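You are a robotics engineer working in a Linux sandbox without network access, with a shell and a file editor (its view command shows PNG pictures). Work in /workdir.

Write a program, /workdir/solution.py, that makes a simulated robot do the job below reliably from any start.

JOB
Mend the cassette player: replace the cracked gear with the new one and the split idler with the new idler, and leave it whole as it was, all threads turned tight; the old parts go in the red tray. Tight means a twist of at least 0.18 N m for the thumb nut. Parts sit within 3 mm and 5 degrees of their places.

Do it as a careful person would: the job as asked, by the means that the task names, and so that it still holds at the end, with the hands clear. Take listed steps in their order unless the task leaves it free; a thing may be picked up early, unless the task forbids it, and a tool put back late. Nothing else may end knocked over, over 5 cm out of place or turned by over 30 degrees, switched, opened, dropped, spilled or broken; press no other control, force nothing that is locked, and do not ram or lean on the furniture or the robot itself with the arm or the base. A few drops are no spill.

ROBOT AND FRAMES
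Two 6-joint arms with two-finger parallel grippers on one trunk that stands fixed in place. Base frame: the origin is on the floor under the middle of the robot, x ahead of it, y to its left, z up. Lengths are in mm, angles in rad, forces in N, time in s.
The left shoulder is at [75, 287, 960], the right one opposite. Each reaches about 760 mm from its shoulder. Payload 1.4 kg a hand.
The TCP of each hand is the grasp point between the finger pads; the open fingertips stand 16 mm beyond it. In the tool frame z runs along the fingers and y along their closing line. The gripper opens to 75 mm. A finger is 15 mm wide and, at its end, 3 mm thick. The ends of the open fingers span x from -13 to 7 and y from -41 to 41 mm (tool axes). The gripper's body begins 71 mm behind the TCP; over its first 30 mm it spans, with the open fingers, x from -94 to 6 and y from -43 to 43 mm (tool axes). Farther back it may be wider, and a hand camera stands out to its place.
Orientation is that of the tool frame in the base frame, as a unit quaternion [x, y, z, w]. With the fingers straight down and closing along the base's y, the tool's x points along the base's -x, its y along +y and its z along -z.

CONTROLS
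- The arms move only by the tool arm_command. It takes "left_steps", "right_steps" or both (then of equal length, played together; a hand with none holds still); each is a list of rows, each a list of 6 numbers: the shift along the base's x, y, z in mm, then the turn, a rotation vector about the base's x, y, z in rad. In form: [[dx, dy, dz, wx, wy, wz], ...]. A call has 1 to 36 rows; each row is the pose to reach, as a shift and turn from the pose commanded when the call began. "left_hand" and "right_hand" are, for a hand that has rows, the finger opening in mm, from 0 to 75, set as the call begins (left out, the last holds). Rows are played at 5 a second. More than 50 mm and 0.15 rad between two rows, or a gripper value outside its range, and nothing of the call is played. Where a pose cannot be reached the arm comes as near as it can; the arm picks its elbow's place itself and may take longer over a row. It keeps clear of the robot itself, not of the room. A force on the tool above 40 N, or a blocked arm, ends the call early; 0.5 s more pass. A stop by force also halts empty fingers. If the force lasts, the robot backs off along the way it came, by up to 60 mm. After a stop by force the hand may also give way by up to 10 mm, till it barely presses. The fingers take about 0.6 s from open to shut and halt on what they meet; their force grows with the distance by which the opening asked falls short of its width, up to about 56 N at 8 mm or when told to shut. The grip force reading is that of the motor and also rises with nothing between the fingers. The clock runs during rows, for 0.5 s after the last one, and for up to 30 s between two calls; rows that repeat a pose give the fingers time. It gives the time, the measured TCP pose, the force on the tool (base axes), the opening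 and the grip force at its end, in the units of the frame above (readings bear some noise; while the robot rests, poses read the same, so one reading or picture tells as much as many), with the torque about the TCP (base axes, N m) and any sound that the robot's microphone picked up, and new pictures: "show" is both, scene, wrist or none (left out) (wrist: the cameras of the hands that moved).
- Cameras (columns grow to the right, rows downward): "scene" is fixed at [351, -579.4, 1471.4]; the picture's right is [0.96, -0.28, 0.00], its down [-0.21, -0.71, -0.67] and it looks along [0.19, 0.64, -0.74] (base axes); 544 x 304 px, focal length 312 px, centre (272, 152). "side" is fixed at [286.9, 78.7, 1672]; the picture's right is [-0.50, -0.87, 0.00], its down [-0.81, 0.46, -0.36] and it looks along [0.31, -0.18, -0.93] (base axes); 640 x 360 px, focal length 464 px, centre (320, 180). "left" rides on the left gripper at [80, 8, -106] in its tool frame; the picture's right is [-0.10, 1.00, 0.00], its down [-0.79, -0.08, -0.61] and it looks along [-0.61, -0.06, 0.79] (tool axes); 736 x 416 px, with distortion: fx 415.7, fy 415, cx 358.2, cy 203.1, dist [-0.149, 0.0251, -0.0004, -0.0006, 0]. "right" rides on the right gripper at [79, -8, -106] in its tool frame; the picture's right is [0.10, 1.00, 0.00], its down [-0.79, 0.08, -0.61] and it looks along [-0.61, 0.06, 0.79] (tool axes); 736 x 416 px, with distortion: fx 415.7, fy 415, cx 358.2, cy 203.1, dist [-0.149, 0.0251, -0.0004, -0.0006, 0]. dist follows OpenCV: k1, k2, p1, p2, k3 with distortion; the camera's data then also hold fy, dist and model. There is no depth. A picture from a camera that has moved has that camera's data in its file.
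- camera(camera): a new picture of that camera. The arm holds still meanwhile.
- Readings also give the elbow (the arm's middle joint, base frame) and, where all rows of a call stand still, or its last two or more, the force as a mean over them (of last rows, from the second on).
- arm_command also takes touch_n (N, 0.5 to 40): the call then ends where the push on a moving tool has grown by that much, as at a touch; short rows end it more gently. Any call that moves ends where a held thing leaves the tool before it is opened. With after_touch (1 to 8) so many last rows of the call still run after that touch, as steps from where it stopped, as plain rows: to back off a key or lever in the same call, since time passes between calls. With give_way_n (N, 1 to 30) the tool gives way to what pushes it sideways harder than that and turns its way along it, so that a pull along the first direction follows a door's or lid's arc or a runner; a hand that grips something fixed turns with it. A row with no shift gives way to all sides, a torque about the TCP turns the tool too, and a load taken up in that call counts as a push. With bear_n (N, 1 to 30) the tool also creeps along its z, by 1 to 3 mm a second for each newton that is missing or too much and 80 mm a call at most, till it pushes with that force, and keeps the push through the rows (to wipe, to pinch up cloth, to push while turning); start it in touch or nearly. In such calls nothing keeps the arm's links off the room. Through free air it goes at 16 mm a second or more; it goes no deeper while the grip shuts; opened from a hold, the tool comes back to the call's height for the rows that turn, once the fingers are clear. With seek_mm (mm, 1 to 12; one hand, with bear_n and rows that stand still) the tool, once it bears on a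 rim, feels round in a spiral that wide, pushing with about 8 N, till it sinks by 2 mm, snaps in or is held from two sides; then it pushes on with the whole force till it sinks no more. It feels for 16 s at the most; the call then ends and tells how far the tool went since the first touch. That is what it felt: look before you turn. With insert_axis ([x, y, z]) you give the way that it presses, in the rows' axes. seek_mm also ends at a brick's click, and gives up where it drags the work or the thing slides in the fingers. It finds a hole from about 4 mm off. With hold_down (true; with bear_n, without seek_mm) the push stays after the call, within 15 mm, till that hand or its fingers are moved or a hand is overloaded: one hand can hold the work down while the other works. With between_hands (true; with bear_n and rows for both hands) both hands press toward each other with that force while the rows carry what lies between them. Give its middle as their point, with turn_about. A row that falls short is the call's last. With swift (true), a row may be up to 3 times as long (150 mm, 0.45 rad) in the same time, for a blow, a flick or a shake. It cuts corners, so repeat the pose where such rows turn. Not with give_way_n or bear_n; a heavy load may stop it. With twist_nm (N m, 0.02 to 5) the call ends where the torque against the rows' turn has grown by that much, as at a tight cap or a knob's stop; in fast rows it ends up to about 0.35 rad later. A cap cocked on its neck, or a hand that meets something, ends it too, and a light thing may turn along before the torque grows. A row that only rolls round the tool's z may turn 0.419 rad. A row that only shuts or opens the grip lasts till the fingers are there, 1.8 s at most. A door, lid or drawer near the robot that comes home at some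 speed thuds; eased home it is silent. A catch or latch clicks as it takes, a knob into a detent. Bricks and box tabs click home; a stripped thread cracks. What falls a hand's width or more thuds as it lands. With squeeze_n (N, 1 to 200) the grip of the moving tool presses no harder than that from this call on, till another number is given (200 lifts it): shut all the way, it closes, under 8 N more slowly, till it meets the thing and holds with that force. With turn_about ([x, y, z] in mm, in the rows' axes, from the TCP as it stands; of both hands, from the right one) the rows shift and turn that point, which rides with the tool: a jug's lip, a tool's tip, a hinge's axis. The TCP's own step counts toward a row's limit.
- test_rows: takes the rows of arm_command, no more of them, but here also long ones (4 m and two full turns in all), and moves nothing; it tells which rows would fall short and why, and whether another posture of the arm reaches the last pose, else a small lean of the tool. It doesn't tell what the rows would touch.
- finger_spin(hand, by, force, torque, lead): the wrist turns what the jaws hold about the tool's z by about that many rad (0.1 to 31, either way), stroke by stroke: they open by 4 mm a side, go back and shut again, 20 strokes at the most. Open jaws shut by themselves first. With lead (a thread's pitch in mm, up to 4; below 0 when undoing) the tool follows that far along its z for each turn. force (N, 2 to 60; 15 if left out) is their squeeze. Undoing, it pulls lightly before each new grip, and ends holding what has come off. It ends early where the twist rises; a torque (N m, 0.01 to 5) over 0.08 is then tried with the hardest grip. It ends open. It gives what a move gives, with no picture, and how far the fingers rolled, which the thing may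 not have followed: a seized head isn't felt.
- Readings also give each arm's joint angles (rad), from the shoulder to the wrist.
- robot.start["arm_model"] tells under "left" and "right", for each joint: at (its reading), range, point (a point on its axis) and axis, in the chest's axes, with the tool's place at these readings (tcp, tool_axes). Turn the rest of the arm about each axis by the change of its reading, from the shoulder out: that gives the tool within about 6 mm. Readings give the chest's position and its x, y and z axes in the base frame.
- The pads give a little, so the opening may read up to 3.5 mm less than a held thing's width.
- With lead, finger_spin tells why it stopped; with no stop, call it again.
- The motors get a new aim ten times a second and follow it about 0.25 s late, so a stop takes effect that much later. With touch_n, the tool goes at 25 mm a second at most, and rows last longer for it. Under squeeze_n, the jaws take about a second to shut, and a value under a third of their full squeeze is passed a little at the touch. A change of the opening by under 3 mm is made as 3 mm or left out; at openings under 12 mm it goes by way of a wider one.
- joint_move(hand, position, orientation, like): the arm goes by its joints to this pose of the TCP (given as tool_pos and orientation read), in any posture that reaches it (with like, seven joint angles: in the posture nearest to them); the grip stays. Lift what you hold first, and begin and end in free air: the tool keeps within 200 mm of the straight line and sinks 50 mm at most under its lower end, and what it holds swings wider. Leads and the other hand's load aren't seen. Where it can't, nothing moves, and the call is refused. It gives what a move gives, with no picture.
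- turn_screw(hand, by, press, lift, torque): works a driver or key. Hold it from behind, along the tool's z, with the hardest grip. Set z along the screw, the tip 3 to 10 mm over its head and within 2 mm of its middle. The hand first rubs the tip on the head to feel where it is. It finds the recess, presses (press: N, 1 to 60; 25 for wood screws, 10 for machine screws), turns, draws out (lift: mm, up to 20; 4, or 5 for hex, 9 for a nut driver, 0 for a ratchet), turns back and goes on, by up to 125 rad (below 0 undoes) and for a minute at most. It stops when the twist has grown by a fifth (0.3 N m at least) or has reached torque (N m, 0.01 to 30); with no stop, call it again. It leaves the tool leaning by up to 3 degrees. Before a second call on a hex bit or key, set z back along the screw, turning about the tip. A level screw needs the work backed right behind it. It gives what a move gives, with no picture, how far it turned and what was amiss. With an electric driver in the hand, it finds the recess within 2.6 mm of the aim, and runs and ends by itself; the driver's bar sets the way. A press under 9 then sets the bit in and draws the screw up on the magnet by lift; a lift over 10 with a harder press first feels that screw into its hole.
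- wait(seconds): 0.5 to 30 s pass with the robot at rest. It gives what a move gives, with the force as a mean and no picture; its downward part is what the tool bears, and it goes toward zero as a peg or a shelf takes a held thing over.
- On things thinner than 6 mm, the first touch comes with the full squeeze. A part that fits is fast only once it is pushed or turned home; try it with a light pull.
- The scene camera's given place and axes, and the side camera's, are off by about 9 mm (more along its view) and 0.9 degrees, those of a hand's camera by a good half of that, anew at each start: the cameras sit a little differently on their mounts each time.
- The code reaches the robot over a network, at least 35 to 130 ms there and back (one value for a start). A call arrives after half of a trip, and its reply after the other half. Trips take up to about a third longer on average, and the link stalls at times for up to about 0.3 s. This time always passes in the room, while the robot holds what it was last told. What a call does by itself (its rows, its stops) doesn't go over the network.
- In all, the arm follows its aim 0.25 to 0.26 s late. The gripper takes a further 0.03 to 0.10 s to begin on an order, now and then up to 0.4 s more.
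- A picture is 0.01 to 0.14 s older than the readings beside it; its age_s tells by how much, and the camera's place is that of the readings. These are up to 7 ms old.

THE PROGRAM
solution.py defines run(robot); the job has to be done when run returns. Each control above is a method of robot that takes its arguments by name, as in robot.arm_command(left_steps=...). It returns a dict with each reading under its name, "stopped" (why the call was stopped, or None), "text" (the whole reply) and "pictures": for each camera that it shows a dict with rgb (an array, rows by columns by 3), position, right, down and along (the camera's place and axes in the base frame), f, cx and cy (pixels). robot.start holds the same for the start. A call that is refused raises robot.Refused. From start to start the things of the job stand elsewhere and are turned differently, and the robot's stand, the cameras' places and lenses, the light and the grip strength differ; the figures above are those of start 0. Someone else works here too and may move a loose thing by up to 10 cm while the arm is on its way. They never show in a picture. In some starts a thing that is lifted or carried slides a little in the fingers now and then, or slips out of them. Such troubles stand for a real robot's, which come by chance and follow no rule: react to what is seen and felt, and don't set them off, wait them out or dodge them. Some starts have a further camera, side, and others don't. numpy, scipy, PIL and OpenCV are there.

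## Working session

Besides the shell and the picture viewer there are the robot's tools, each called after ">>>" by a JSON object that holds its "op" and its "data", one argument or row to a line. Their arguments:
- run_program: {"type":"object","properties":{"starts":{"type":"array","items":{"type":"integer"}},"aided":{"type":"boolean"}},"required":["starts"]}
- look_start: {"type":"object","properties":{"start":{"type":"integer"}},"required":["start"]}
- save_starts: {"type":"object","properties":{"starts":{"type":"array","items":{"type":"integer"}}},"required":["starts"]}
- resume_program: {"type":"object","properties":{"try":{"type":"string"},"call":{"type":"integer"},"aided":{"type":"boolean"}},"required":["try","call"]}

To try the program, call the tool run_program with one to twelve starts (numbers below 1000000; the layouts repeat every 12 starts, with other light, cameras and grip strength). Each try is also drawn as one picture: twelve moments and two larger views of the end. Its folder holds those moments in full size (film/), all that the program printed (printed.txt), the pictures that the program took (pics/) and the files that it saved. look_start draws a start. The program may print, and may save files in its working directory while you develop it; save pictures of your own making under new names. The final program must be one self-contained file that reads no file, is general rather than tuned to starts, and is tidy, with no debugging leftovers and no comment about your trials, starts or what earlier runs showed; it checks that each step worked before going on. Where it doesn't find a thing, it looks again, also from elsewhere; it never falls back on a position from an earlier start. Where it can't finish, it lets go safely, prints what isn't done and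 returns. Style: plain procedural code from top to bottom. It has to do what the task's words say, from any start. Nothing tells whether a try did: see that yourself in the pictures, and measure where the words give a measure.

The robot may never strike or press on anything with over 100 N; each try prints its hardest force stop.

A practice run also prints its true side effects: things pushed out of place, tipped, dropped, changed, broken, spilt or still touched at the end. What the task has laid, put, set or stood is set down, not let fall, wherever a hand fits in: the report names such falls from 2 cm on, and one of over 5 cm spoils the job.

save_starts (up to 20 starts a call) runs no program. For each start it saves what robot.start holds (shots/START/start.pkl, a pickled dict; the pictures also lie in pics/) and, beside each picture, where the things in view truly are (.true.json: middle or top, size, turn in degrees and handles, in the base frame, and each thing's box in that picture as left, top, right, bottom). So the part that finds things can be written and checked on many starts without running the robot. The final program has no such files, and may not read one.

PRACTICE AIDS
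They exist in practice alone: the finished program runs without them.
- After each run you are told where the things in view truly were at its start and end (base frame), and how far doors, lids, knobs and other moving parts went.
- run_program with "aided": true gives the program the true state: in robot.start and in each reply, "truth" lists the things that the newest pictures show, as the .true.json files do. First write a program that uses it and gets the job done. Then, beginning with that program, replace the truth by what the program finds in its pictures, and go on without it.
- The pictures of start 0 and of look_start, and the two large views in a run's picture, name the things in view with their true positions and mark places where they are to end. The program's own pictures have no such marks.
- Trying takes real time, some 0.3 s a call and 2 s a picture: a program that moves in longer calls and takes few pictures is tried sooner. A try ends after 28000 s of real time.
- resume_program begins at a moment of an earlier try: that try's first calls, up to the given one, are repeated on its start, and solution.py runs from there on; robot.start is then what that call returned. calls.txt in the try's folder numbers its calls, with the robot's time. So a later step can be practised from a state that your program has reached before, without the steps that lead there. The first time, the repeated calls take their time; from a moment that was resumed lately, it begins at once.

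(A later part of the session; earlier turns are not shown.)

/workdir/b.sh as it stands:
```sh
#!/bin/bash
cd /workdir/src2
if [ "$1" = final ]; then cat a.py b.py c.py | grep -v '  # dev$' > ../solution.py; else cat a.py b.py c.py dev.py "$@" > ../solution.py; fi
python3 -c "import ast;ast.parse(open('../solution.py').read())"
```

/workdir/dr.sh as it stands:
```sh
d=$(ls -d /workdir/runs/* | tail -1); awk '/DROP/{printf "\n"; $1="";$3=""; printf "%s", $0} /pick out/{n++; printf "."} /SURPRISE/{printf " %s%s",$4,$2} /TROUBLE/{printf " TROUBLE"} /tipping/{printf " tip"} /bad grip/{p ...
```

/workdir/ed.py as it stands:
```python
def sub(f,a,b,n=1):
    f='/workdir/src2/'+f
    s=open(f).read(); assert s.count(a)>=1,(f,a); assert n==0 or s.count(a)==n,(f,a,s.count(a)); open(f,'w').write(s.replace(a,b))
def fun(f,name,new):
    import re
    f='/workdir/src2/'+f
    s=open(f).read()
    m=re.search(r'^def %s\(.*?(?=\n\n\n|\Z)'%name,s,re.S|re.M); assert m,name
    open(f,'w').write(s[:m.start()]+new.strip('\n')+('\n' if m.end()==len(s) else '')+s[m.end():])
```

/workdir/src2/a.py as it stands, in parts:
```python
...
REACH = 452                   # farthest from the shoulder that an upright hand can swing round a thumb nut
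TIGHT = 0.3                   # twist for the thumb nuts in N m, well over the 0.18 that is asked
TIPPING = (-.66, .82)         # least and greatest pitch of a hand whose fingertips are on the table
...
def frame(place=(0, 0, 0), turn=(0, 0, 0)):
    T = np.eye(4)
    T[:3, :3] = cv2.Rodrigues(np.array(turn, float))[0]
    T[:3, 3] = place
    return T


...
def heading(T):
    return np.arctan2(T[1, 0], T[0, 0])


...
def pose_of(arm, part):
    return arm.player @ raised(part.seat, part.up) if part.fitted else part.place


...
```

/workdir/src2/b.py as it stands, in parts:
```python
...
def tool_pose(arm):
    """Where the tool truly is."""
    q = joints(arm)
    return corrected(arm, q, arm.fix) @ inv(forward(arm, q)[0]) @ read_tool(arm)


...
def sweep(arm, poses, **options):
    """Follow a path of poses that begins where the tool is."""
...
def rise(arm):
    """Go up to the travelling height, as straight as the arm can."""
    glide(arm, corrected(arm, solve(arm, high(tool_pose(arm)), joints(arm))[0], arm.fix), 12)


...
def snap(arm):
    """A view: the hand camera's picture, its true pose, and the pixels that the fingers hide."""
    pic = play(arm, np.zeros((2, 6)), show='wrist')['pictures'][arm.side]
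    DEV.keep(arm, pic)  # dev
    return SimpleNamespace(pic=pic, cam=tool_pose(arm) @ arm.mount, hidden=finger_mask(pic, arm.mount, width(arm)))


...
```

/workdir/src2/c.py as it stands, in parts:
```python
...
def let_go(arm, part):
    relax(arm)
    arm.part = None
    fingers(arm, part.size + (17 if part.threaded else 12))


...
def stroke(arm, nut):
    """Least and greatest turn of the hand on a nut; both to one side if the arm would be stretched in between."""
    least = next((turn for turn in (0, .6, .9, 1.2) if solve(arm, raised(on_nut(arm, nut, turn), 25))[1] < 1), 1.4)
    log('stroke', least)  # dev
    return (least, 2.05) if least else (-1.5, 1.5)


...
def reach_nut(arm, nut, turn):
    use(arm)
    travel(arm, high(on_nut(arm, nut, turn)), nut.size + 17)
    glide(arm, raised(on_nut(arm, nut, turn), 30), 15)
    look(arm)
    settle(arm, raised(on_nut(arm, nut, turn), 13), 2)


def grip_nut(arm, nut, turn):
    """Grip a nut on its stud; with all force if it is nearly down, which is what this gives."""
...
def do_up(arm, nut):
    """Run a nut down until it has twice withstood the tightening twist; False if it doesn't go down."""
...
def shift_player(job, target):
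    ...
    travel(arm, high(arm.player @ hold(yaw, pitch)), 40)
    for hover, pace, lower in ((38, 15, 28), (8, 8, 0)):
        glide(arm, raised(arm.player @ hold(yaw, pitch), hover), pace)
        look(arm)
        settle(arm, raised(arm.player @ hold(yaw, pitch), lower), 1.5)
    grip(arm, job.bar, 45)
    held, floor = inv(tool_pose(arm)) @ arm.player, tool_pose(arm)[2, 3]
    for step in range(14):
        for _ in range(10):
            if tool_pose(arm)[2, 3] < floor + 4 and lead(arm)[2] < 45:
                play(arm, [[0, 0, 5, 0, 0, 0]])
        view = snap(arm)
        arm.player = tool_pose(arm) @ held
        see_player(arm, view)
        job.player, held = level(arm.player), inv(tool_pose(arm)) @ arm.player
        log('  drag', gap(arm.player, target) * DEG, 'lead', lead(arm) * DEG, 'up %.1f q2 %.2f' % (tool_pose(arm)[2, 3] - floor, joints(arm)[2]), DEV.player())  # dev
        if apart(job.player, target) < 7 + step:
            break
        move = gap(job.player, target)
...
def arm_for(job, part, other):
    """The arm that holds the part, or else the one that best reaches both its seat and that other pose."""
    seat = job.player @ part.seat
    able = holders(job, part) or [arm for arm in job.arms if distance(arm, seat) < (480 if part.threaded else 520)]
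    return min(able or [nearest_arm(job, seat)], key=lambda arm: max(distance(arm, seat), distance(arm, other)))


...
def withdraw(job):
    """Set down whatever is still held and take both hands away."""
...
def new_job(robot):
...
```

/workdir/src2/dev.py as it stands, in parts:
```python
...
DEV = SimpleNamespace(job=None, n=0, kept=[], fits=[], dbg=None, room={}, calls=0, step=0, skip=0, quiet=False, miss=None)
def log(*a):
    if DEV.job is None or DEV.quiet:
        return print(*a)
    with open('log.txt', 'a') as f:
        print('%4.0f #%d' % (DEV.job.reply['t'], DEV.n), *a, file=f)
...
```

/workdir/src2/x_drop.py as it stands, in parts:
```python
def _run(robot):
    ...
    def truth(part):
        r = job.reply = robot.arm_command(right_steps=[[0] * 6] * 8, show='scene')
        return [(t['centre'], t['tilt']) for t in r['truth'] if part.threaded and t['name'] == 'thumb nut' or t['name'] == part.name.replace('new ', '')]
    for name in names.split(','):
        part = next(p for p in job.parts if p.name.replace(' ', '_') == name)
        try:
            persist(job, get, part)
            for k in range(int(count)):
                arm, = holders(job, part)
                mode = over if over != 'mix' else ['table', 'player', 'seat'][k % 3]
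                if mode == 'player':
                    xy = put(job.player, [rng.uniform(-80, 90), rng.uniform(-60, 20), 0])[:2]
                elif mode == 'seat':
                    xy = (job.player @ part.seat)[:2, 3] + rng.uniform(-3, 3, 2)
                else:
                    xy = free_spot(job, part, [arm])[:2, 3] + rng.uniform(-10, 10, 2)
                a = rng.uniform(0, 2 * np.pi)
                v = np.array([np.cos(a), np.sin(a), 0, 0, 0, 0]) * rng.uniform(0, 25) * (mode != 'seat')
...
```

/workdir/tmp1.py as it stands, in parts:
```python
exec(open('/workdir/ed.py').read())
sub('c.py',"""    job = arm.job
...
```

```bash
cd /workdir; ./dr.sh; grep -E " floor |slid|SETTLE" runs/044_start30/log.txt | cut -c1-80 | head -16
```

```text
 HELD
 #142  bridge bar [([517, -265, 744.0], 0)] part#142. SETTLE SLID part#160. HELD HELD
 #183  bridge bar [([512, -8, 744.0], 0)] part#183.. SLID part#237. HELD HELD
 #272  bridge bar [([537, -261, 744.0], 0)] part#272.. badgrip SLID part#302. HELD

 785 #140    floor True 0.5 -2.0 [ -3.4   0.3 -12.9]
 818 #158 SETTLE blocked [ -1.1   2.8 -18.5   0.    0.   -0. ]
 820 #158    floor True 23.6 22.0 [ -0.6   2.9 -26.1]
 836 #160    slid [ -0. -30.]
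 859 #176    floor True 0.1 -2.1 [ -1.    0.9 -11.1]
 897 #181    floor True 0.6 -1.8 [ -2.5   0.1 -14.1]
 950 #235    floor True 14.9 13.5 [-14.7  -8.3 -12.5]
 966 #237    slid [30.  0.]
 990 #265    floor True 1.5 0.6 [ -2.   -1.6 -10.8]
1032 #270    floor True 0.8 -1.7 [ -2.7  -0.1 -11.8]
1077 #300    floor True 4.1 2.3 [ -1.5   0.  -10.6]
1101 #302    slid [ -0. -30.]
1123 #318    floor True 0.0 -2.1 [ -0.3  -2.4 -13.3]
```

```bash
cd /workdir; ./b.sh x_drop.py; echo "outer_thumb_nut 7 9 mix" > drop.txt; echo /workdir/runs/030_start19/ck2.pkl > resume.txt; sed -i "s/\['table', 'player', 'seat'\]/['seat', 'player', 'player']/" src2/x_drop.py; sed -i "s/if part.threaded and t\['name'\] == 'thumb nut'/if part.threaded and t['name'] == 'thumb nut' and t['centre'][1] != 46/" src2/x_drop.py;  ./b.sh x_drop.py
```

```text
(no output)
```

>>> {"op": "resume_program", "data": {
  "try": "030_start19",
  "call": 196,
  "aided": true
}}

```text
start 19: the program ran to its end; ended at 1293 s after 652 calls; force stops 0; side effects: none; picture: runs/045_start19/film.png
truly, at the start (base frame, mm): cassette player middle [487.0, 50.0, 776.0], turned -96.0 degrees; gear middle [410.0, 265.0, 748.0], turned -90.0 degrees; idler middle [491.0, 288.0, 748.0], turned -19.0 degrees; reel wheel middle [492.0, 14.0, 782.0], turned -96.0 degrees; bridge bar middle [492.0, 14.0, 797.0], turned -96.0 degrees; thumb nut middle [499.0, 79.0, 808.0], turned -96.0 degrees; thumb nut middle [485.0, -50.0, 808.0], turned -96.0 degrees; cracked gear middle [473.0, 41.0, 777.0], turned -96.0 degrees; split idler middle [510.0, -8.0, 777.0], turned -96.0 degrees; deck scrap top [496.0, -219.0, 744.0], turned -95.0 degrees; red tray middle [496.0, -219.0, 752.0], turned -95.0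 degrees; blue tray middle [475.0, 285.0, 746.0], turned -90.0 degrees
truly, at the end (base frame, mm): cassette player middle [417.0, 17.0, 776.0], turned -96.0 degrees; gear middle [410.0, 265.0, 748.0], turned -90.0 degrees; idler middle [491.0, 288.0, 748.0], turned -19.0 degrees; reel wheel middle [422.0, -19.0, 782.0], turned -98.0 degrees; bridge bar middle [422.0, -19.0, 797.0], turned -96.0 degrees; thumb nut middle [429.0, 46.0, 808.0], turned -96.0 degrees; thumb nut middle [701.0, -98.0, 753.0], turned 4.0 degrees; cracked gear middle [403.0, 7.0, 777.0], turned -96.0 degrees; split idler middle [440.0, -41.0, 777.0], turned -96.0 degrees; deck scrap top [496.0, -220.0, 744.0], turned -95.0 degrees; blue tray middle [475.0, 285.0, 746.0], turned -90.0 degrees; red tray middle [496.0, -220.0, 752.0], turned -95.0 degrees; orange t-shirt middle [591.0, 533.0, 781.0], its own corners (two of the hem, then the upper outer ends) [[590.0, 523.0, 783.0], [597.0, 526.0, 745.0], [610.0, 593.0, 745.0], [648.0, 491.0, 745.0]], the middle of its top edge [652.0, 538.0, 746.0], 17% lying open; yellow tub middle [610.0, -492.0, 762.0], turned -90.0 degrees; teal tray middle [600.0, 540.0, 746.0], turned -90.0 degrees
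```

```bash
cd /workdir; ./dr.sh
```

```text
 HELD
 #89  outer_thumb_nut 0 seat [([416, -83, 814.0], 0)] part#89 STOP way#94
 #99  outer_thumb_nut 1 player [([335, -26, 773.0], 0)] part#99. HELD HELD
 #123  outer_thumb_nut 2 player [([384, -40, 785.0], 90)] part#123............... lie#221 badgrip part#239.... lie#281 HELD tip HELD lie#338 tip HELD HELD
 #369  outer_thumb_nut 3 seat [([436, -129, 753.0], 90)] part#369. lie#393 tip part#411. lie#435 tip part#454. lie#474 tip HELD HELD
 #504  outer_thumb_nut 4 player [([701, -98, 753.0], 90)] part#504....... lie#550 tip part#566. lie#592 tip part#608. lie#634 tip part#650.. part#686. part#712.. part#746. TROUBLE TROUBLE
```

```bash
cd /workdir/runs/045_start19; awk '/DROP outer_thumb_nut 3/{p=1} p' log.txt | sed 's/np.float64//g;s/array//g;s/  */ /g' | grep -v "see outer\|steps\|pick out" | cut -c1-135 | head -34; python3 - <<'E'
import cv2,numpy as np,pickle
ims=[cv2.resize(cv2.imread('d%03d.jpg'%n),(490,277)) for n in (221,393,411,454,550,566)]
cv2.imwrite('/workdir/v.png',np.vstack([np.hstack(ims[:3]),np.hstack(ims[3:])]))
E
```

```text
 913 #369 DROP outer_thumb_nut 3 seat [([436.0, -129.0, 753.0], 90)]
 913 #369 SURPRISE part tip [ 64.3 1.4 107.6] ax [0. 0.] yaw 127 q2 1.16 q5 -0.05 w 35.4 F [-2.7, -2.1, -0.5] Mz 0.0 lead [ 5.7 2.8 -1.
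 919 #370 look 0.76 [-0.8 1.1 0.6 0. -0.2 0.1]
 919 #371 sits False 0.20 up -5.2
 921 #377 === step 4 get outer thumb nut call 611
 921 #377 take outer thumb nut right pitch 0.5 cost 12.9 d 406 turn 1.2
 928 #393 lie [('upright', '0.40'), ('neck up', '0.40'), ('on edge', '0.63')]
 928 #393 SURPRISE lie tip [107.1 25.9 49.6] ax [-27.2 -3.9] yaw -171 q2 1.76 q5 -1.33 w 39.1 F [-0.5, 0.7, -0.1] Mz 0.0 lead [ 4.2 3.2
 931 #393 tipping 316 [((4.329021944476983), 'right', ([ 370., -300.]), (5.235987755982989))]
 931 #393 take outer thumb nut right pitch 0.4 cost 10.6 d 406 turn 1.1
 940 #409 lie [('upright', '0.47'), ('neck up', '0.42'), ('on edge', '0.66')]
 949 #411 SURPRISE part tip [114.9 29.6 32.4] ax [22. 4.2] yaw 9 q2 1.51 q5 1.98 w 39.1 F [-2.0, -1.6, 0.6] Mz 0.0 lead [ 2.9 3.6 -2.9 
 957 #419 take outer thumb nut right pitch 0.5 cost 10.0 d 405 turn 1.2
 964 #435 lie [('upright', '0.43'), ('neck up', '0.47'), ('on edge', '0.64')]
 964 #435 SURPRISE lie tip [104.1 27.1 55.7] ax [-27.3 -4.2] yaw -171 q2 1.74 q5 -1.32 w 39.1 F [-0.7, 1.2, 0.9] Mz -0.02 lead [ 2.5 0.
 968 #435 tipping 316 [((4.332073987505505), 'right', ([ 370., -300.]), (5.235987755982989))]
 968 #435 take outer thumb nut right pitch 0.4 cost 15.1 d 406 turn 1.1
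 977 #451 lie [('upright', '0.46'), ('neck up', '0.42'), ('on edge', '0.67')]
 989 #453 floor True -0.3 0.9 [ 4. 2.6 -11.7]
 995 #454 SURPRISE part tip [107.4 25.3 9.7] ax [-22.1 -1. ] yaw -177 q2 1.78 q5 -1.17 w 24.1 F [-0.4, -0.3, -1.0] Mz 0.02 lead [ 6.3 2
1003 #458 take outer thumb nut right pitch 0.4 cost 15.7 d 408 turn 1.1
1010 #474 lie [('upright', '0.38'), ('neck up', '0.53'), ('on edge', '0.61')]
1010 #474 SURPRISE lie tip [110.7 30.3 52.4] ax [-22.5 0.4] yaw 180 q2 1.75 q5 -1.13 w 39.4 F [0.6, -0.2, 0.3] Mz -0.05 lead [ 4.7 3.8 
1013 #474 tipping 316 [((4.298885862185445), 'right', ([ 370., -300.]), (5.235987755982989))]
1013 #474 take outer thumb nut right pitch 0.4 cost 16.5 d 409 turn 1.1
1022 #490 lie [('upright', '0.39'), ('neck up', '0.47'), ('on edge', '0.60')]
1035 #492 floor True -2.2 0.4 [ 0.5 -1.2 -14.5]
1042 #493 held [ 1. 0.1 26.8] tip [113.7 31. 10.2] ax [-21.9 -1.7] yaw -176 q2 1.76 q5 -1.22 w 24.5 F [1.6, 1.0, 0.3] Mz 0.01 lead [ 6.
1059 #494 lay outer thumb nut True [ 0. -0.5 -1.1] [ 4.4 4.6 -11.8] [ 370. -300.5 738.9]
1080 #497 tip grip [-1.4 -3.5 4.8 1. 0.4 -0.2] ([372.0, -306.0, 753.0], 90)
1094 #498 tip down [ 2.6 -2.1 0.4 -1.7 -0.5 0. ] ([381.0, -312.0, 750.0], 3)
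1097 #499 tip open [-6.4 -7.8 2.1 -1.8 1.2 -0.2] ([376.0, -316.0, 747.0], 0)
1104 #499 take outer thumb nut right pitch 0.0 cost 1.3 d 308 turn -0.0
1110 #501 lie [('upright', '0.84'), ('neck up', '0.59')]
```

View /workdir/v.png

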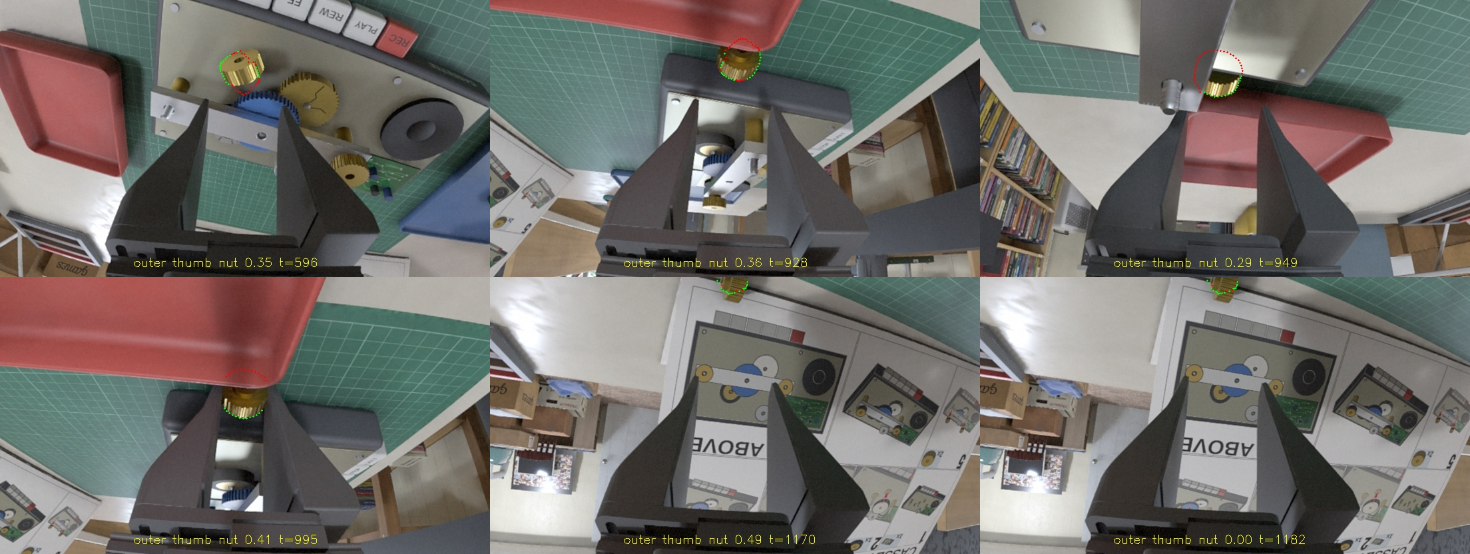

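```bash
cd /workdir; sed -i 's/    for _ in range(10):\n        try/X/' src2/c.py; python3 - <<'E'
exec(open('/workdir/ed.py').read())
sub('c.py',"""    for _ in range(10):
        try:
            if what:""","""    for _ in range(14):
        try:
            if what:""",1)
E
grep "=== step 1[345]" runs/037_start24/log.txt; grep "do up" runs/037_start24/log.txt | tail -4 | sed 's/tip.*w /w /' | cut -c1-150; cat > src2/x_torque.py <<'E'

def _run(robot):
    job = new_job(robot)
    for nut in job.nuts:
        arm = arm_for(job, nut, job.player @ nut.seat)
        least, most = stroke(arm, nut)
        reach_nut(arm, nut, least)
        for limit in (.12, .18, .24, .3, .36, .45, .6):
            grip_nut(arm, nut, least)
            snap(arm); before = DEV.nut(arm, nut); h = heading(tool_pose(arm)); m0 = job.reply[arm.side + '_ft_torque'][2]
            T, tool = pose_of(arm, nut), tool_pose(arm)
            r = sweep(arm, [frame(T[:3, 3], [0, 0, a]) @ frame(-T[:3, 3]) @ tool for a in np.linspace(0, .7, 25)], twist_nm=limit)
            log('TORQUE', nut.name, limit, before, 'stopped', r['stopped'], 'Mz', m0, r[arm.side + '_ft_torque'][2], 'hand %.1f' % np.degrees(heading(tool_pose(arm)) - h))
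            let_go(arm, nut); snap(arm)
            log('TORQUE   after', DEV.nut(arm, nut))
            if not r['stopped']: break
        rise(arm)
    withdraw(job)
E
./b.sh x_torque.py; echo /workdir/runs/037_start24/ck13.pkl > resume.txt
```

```text
1562 #256 === step 13 check_scrap cracked gear call 922
1568 #257 === step 14 check_scrap split idler call 925
1570 #258 === step 15 put_back None call 927
1514 #250    do up 27.0 up 1.8 False w 23.8 F [-3.4, 3.7, -0.5] Mz 0.15 lead [-0.8 -0.6  2.   0.3 -0.1 -0.4] 
1530 #252    do up 30.0 up 1.2 False w 24.0 F [8.8, -8.0, 1.2] Mz 0.09 lead [ 0.2  0.  -1.9  0.2 -0.2 -0.4] 
1548 #254    do up 33.0 up 0.6 True w 23.8 F [-1.2, 1.9, -1.6] Mz -0.06 lead [0. 0. 0. 0. 0. 0.] 
1559 #256    do up 36.0 up 0.4 True w 23.8 F [3.1, -2.2, 1.1] Mz -0.09 lead [0. 0. 0. 0. 0. 0.] 
```

>>> {"op": "resume_program", "data": {
  "try": "037_start24",
  "call": 922,
  "aided": true
}}

```text
start 24: the program ran to its end; ended at 1660 s after 79 calls; force stops 0; side effects: none; picture: runs/046_start24/film.png
truly, at the start (base frame, mm): cassette player middle [487.0, -31.0, 776.0], turned -109.0 degrees; gear middle [460.0, 215.0, 748.0], turned -90.0 degrees; idler middle [572.0, 236.0, 748.0], turned 14.0 degrees; reel wheel middle [484.0, -67.0, 782.0], turned -109.0 degrees; bridge bar middle [484.0, -67.0, 797.0], turned -109.0 degrees; thumb nut middle [505.0, -6.0, 808.0], turned -109.0 degrees; thumb nut middle [463.0, -129.0, 808.0], turned -109.0 degrees; cracked gear middle [471.0, -37.0, 777.0], turned -109.0 degrees; split idler middle [497.0, -93.0, 777.0], turned -109.0 degrees; deck scrap top [526.0, -260.0, 744.0], turned -93.0 degrees; red tray middle [526.0, -260.0, 752.0], turned -93.0 degrees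; blue tray middle [525.0, 235.0, 746.0], turned -90.0 degrees
truly, at the end (base frame, mm): cassette player middle [415.0, 6.0, 776.0], turned -97.0 degrees; gear middle [401.0, -4.0, 777.0], turned -147.0 degrees; idler middle [437.0, -53.0, 777.0], turned -14.0 degrees; reel wheel middle [420.0, -30.0, 782.0], turned 125.0 degrees; bridge bar middle [420.0, -30.0, 797.0], turned -97.0 degrees; thumb nut middle [427.0, 34.0, 808.0], turned -19.0 degrees; thumb nut middle [412.0, -95.0, 808.0], turned -27.0 degrees; cracked gear middle [513.0, -256.0, 748.0], turned -170.0 degrees; split idler middle [564.0, -236.0, 748.0], turned 16.0 degrees; deck scrap top [531.0, -259.0, 744.0], turned -94.0 degrees; red tray middle [531.0, -259.0, 752.0], turned -94.0 degrees; blue tray middle [525.0, 235.0, 746.0], turned -90.0 degrees; orange t-shirt middle [641.0, 483.0, 781.0], its own corners (two of the hem, then the upper outer ends) [[640.0, 472.0, 783.0], [648.0, 476.0, 745.0], [660.0, 543.0, 745.0], [698.0, 440.0, 745.0]], the middle of its top edge [702.0, 488.0, 746.0], 17% lying open
```

```bash
cd /workdir; d=$(ls -d runs/* | tail -1); grep -E "TORQUE|SAID" $d/log.txt | cut -c1-210; grep -E "SAID" runs/037_start24/log.txt | tail -2 | cut -c1-260
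```

```text
1577 #259 SAID stopped in row 3 (right hand): the torque grew by the amount asked; the commanded pose is now the measured one
1577 #259 TORQUE outer thumb nut 0.12 TRUE 808.0 -57.0 stopped stopped in row 3 (right hand): the torque grew by the amount asked; the commanded pose is now the measured one Mz -0.02 0.07 hand 0.5
1580 #259 TORQUE   after TRUE 808.0 -57.0
1584 #261 SAID stopped in row 3 (right hand): the torque grew by the amount asked; the commanded pose is now the measured one
1584 #261 TORQUE outer thumb nut 0.18 TRUE 808.0 -57.0 stopped stopped in row 3 (right hand): the torque grew by the amount asked; the commanded pose is now the measured one Mz -0.01 0.19 hand 0.7
1587 #261 TORQUE   after TRUE 808.0 -57.0
1592 #263 SAID stopped in row 3 (right hand): the torque grew by the amount asked; the commanded pose is now the measured one
1592 #263 TORQUE outer thumb nut 0.24 TRUE 808.0 -57.0 stopped stopped in row 3 (right hand): the torque grew by the amount asked; the commanded pose is now the measured one Mz 0.0 0.05 hand 0.9
1594 #263 TORQUE   after TRUE 808.0 -57.0
1608 #265 TORQUE outer thumb nut 0.3 TRUE 808.0 -57.0 stopped None Mz 0.05 -0.16 hand 39.0
1611 #265 TORQUE   after TRUE 808.0 -27.0
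1629 #268 SAID stopped in row 3 (left hand): the torque grew by the amount asked; the commanded pose is now the measured one
1629 #268 TORQUE inner thumb nut 0.12 TRUE 808.0 -57.0 stopped stopped in row 3 (left hand): the torque grew by the amount asked; the commanded pose is now the measured one Mz 0.03 0.13 hand 0.5
1632 #268 TORQUE   after TRUE 808.0 -57.0
1639 #270 SAID stopped in row 3 (left hand): the torque grew by the amount asked; the commanded pose is now the measured one
1639 #270 TORQUE inner thumb nut 0.18 TRUE 808.0 -57.0 stopped stopped in row 3 (left hand): the torque grew by the amount asked; the commanded pose is now the measured one Mz 0.03 0.11 hand 0.9
1641 #270 TORQUE   after TRUE 808.0 -57.0
1651 #272 TORQUE inner thumb nut 0.24 TRUE 808.0 -57.0 stopped None Mz 0.03 -0.07 hand 39.2
1654 #272 TORQUE   after TRUE 808.0 -19.0
1548 #254 SAID stopped in row 21 (left hand): the torque grew by the amount asked; the commanded pose is now the measured one
1559 #256 SAID stopped in row 3 (left hand): the torque grew by the amount asked; the commanded pose is now the measured one
```

```bash
cd /workdir; grep "=== step [12] " runs/037_start24/log.txt; cat > src2/x_torque.py <<'E'

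def _run(robot):
    global TIGHT
    job = new_job(robot)
    nut = job.nuts[1]
    arm = arm_for(job, nut, job.player @ nut.seat)
    least, most = stroke(arm, nut)
    for TIGHT in (0, .3, .4, .5, .7, 1.0):
        if TIGHT:
            ok = do_up(arm, nut)
            log('TORQUE tightened', TIGHT, ok, DEV.nut(arm, nut))
        reach_nut(arm, nut, least)
        out = []
        for limit in (.12, .16, .2, .24, .28, .32, .38, .45, .55, .7, .9):
            if limit < TIGHT * .5: continue
            grip_nut(arm, nut, least)
            h = heading(tool_pose(arm))
            T, tool = pose_of(arm, nut), tool_pose(arm)
            r = sweep(arm, [frame(T[:3, 3], [0, 0, a]) @ frame(-T[:3, 3]) @ tool for a in np.linspace(0, .4, 30)], twist_nm=limit)
            let_go(arm, nut); snap(arm)
            out.append('%.2f:%s' % (limit, DEV.nut(arm, nut).split()[-1]))
            if not r['stopped']: break
        log('TORQUE undo', *out)
        rise(arm)
    withdraw(job)
E
./b.sh x_torque.py; echo /workdir/runs/037_start24/ck2.pkl > resume.txt
```

```text
  76 #43 === step 1 park outer thumb nut call 46
 372 #78 === step 2 park inner thumb nut call 204
```

>>> {"op": "resume_program", "data": {
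  "try": "037_start24",
  "call": 204,
  "aided": true
}}

```text
start 24: the program crashed; ended at 612 s after 162 calls; force stops 0; side effects: none; picture: runs/047_start24/film.png
truly, at the start (base frame, mm): cassette player middle [487.0, -31.0, 776.0], turned -109.0 degrees; gear middle [460.0, 215.0, 748.0], turned -90.0 degrees; idler middle [572.0, 236.0, 748.0], turned 14.0 degrees; reel wheel middle [484.0, -67.0, 782.0], turned -109.0 degrees; bridge bar middle [484.0, -67.0, 797.0], turned -109.0 degrees; thumb nut middle [505.0, -6.0, 808.0], turned -109.0 degrees; thumb nut middle [463.0, -129.0, 808.0], turned -109.0 degrees; cracked gear middle [471.0, -37.0, 777.0], turned -109.0 degrees; split idler middle [497.0, -93.0, 777.0], turned -109.0 degrees; deck scrap top [526.0, -260.0, 744.0], turned -93.0 degrees; red tray middle [526.0, -260.0, 752.0], turned -93.0 degrees; blue tray middle [525.0, 235.0, 746.0], turned -90.0 degrees
truly, at the end (base frame, mm): cassette player middle [414.0, 6.0, 776.0], turned -96.0 degrees; gear middle [460.0, 215.0, 748.0], turned -90.0 degrees; idler middle [572.0, 236.0, 748.0], turned 14.0 degrees; reel wheel middle [419.0, -29.0, 782.0], turned -96.0 degrees; bridge bar middle [419.0, -29.0, 797.0], turned -96.0 degrees; thumb nut middle [426.0, 35.0, 808.0], turned -134.0 degrees; thumb nut middle [399.0, -164.0, 747.0], turned -145.0 degrees; cracked gear middle [400.0, -3.0, 777.0], turned -96.0 degrees; split idler middle [437.0, -52.0, 777.0], turned -96.0 degrees; deck scrap top [526.0, -260.0, 744.0], turned -93.0 degrees; blue tray middle [525.0, 235.0, 746.0], turned -90.0 degrees; red tray middle [526.0, -260.0, 752.0], turned -93.0 degrees; leaflet middle [857.0, -1.0, 873.0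], turned -75.0 degrees
Traceback (most recent call last):
  File "solution.py", line 1822, in run
    _run(robot)
    ~~~~^^^^^^^
  File "solution.py", line 1835, in _run
    ok = do_up(arm, nut)
  File "solution.py", line 1421, in do_up
    reply = swing(arm, nut, least, -4 if nut.up > THREAD - 1 else -.5, twist_nm=TIGHT if low else .16)
  File "solution.py", line 1358, in swing
    return sweep(arm, [frame(T[:3, 3] + [0, 0, lift * s], [0, 0, by * s]) @ frame(-T[:3, 3]) @ tool for s in shares],
  File "solution.py", line 698, in sweep
    return play(arm, [gap(path[0], T) for T in path[1:]], **options)
  File "solution.py", line 669, in play
    raise Surprise('way')
<run_path>.Surprise: way
```

```bash
cd /workdir; d=$(ls -d runs/* | tail -1); grep -E "TORQUE|SAID" $d/log.txt | grep -v "torque grew by the amount asked; the commanded pose is now the measured one$" | cut -c1-210; grep "do up" $d/log.txt | sed 's/tip.*w /w /;s/F.*Mz/Mz/;s/lead.*TRUE//' | cut -c1-100
```

```text
 402 #81 TORQUE undo 0.12:-74.0
 432 #86 TORQUE tightened 0.3 True TRUE 808.0 -123.0
 487 #97 TORQUE undo 0.16:-123.0 0.20:-122.0 0.24:-122.0 0.28:-122.0 0.32:-103.0
 517 #102 TORQUE tightened 0.4 True TRUE 808.0 -127.0
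 574 #111 TORQUE undo 0.20:-127.0 0.24:-126.0 0.28:-125.0 0.32:-112.0
 612 #116 SAID stopped in row 11 (left hand): the held thing left the tool; the commanded pose is now the measured one
 421 #84    do up 0.0 up 0.3 True w 23.8 Mz -0.1  808.0 -121.0
 429 #86    do up 3.0 up 0.5 True w 23.8 Mz -0.16  808.0 -123.0
 505 #100    do up 0.0 up 0.3 True w 23.8 Mz -0.05  808.0 -125.0
 514 #102    do up 3.0 up 0.5 True w 23.8 Mz -0.15  808.0 -127.0
 597 #114    do up 0.0 up 0.1 True w 24.0 Mz -0.01  808.0 -133.0
```

```bash
cd /workdir; sed -i 's/^TIGHT = 0.3                   #/TIGHT = 0.34                  #/' src2/a.py; ./b.sh final; wc solution.py; grep -nE "DEV|log\(|truth|open\(|pickle|DEG|where\(arm|# dev" solution.py | grep -v "np.where"; awk 'length>120{print FILENAME": "FNR": "length}' solution.py; python3 -m pyflakes solution.py 2>&1 | head; python3 - <<'E'
import ast,re,builtins
src=open('/workdir/solution.py').read(); t=ast.parse(src)
names=[n.name for n in t.body if isinstance(n,(ast.FunctionDef,ast.ClassDef))]+[x.id for n in t.body if isinstance(n,ast.Assign) for tg in n.targets for x in ast.walk(tg) if isinstance(x,ast.Name)]
print('unused',[n for n in names if len(re.findall(r'\b%s\b'%n,src))<2])
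print('dups',[n for n in set(names) if names.count(n)>1])
glob=set(names)|set(dir(builtins))|{'np','cv2','SimpleNamespace','gaussian_filter1d','least_squares','cKDTree','Rotation'}
for f in t.body:
    if isinstance(f,ast.FunctionDef):
        st={x.id for x in ast.walk(f) if isinstance(x,ast.Name) and isinstance(x.ctx,ast.Store)}|{a.arg for x in ast.walk(f) if isinstance(x,ast.arguments) for a in x.args+([x.kwarg] if x.kwarg else [])+([x.vararg] if x.vararg else [])}|{x.name for x in ast.walk(f) if isinstance(x,(ast.FunctionDef,ast.ExceptHandler))}
        ld={x.id for x in ast.walk(f) if isinstance(x,ast.Name) and isinstance(x.ctx,ast.Load)}
        if ld-st-glob: print(f.name,'undefined',ld-st-glob)
        un=st-ld-{'_',f.name,None}
        if un: print(f.name,'unused locals',un)
print('triple blank',len(re.findall(r'\n\n\n\n',src)), 'blank in odd places',[m.start() for m in re.finditer(r'\n\n\n ',src)])
E
```

```text
 1668  9893 72950 solution.py
412:    return np.stack([(r - g) / total, (b - (r + g) / 2) / total, .15 * np.log(total)], -1)
478:    smooth = cv2.GaussianBlur(np.log(rgb + 25), (0, 0), 1.0)
python3.13: No module named pyflakes
unused []
dups []
triple blank 0 blank in odd places []
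```

```bash
cd /workdir; cp -r src2 src2_bak048; cp solution.py final_048.py; md5sum solution.py
```

```text
c787e6751956da426bb736265dfbba96  solution.py
```

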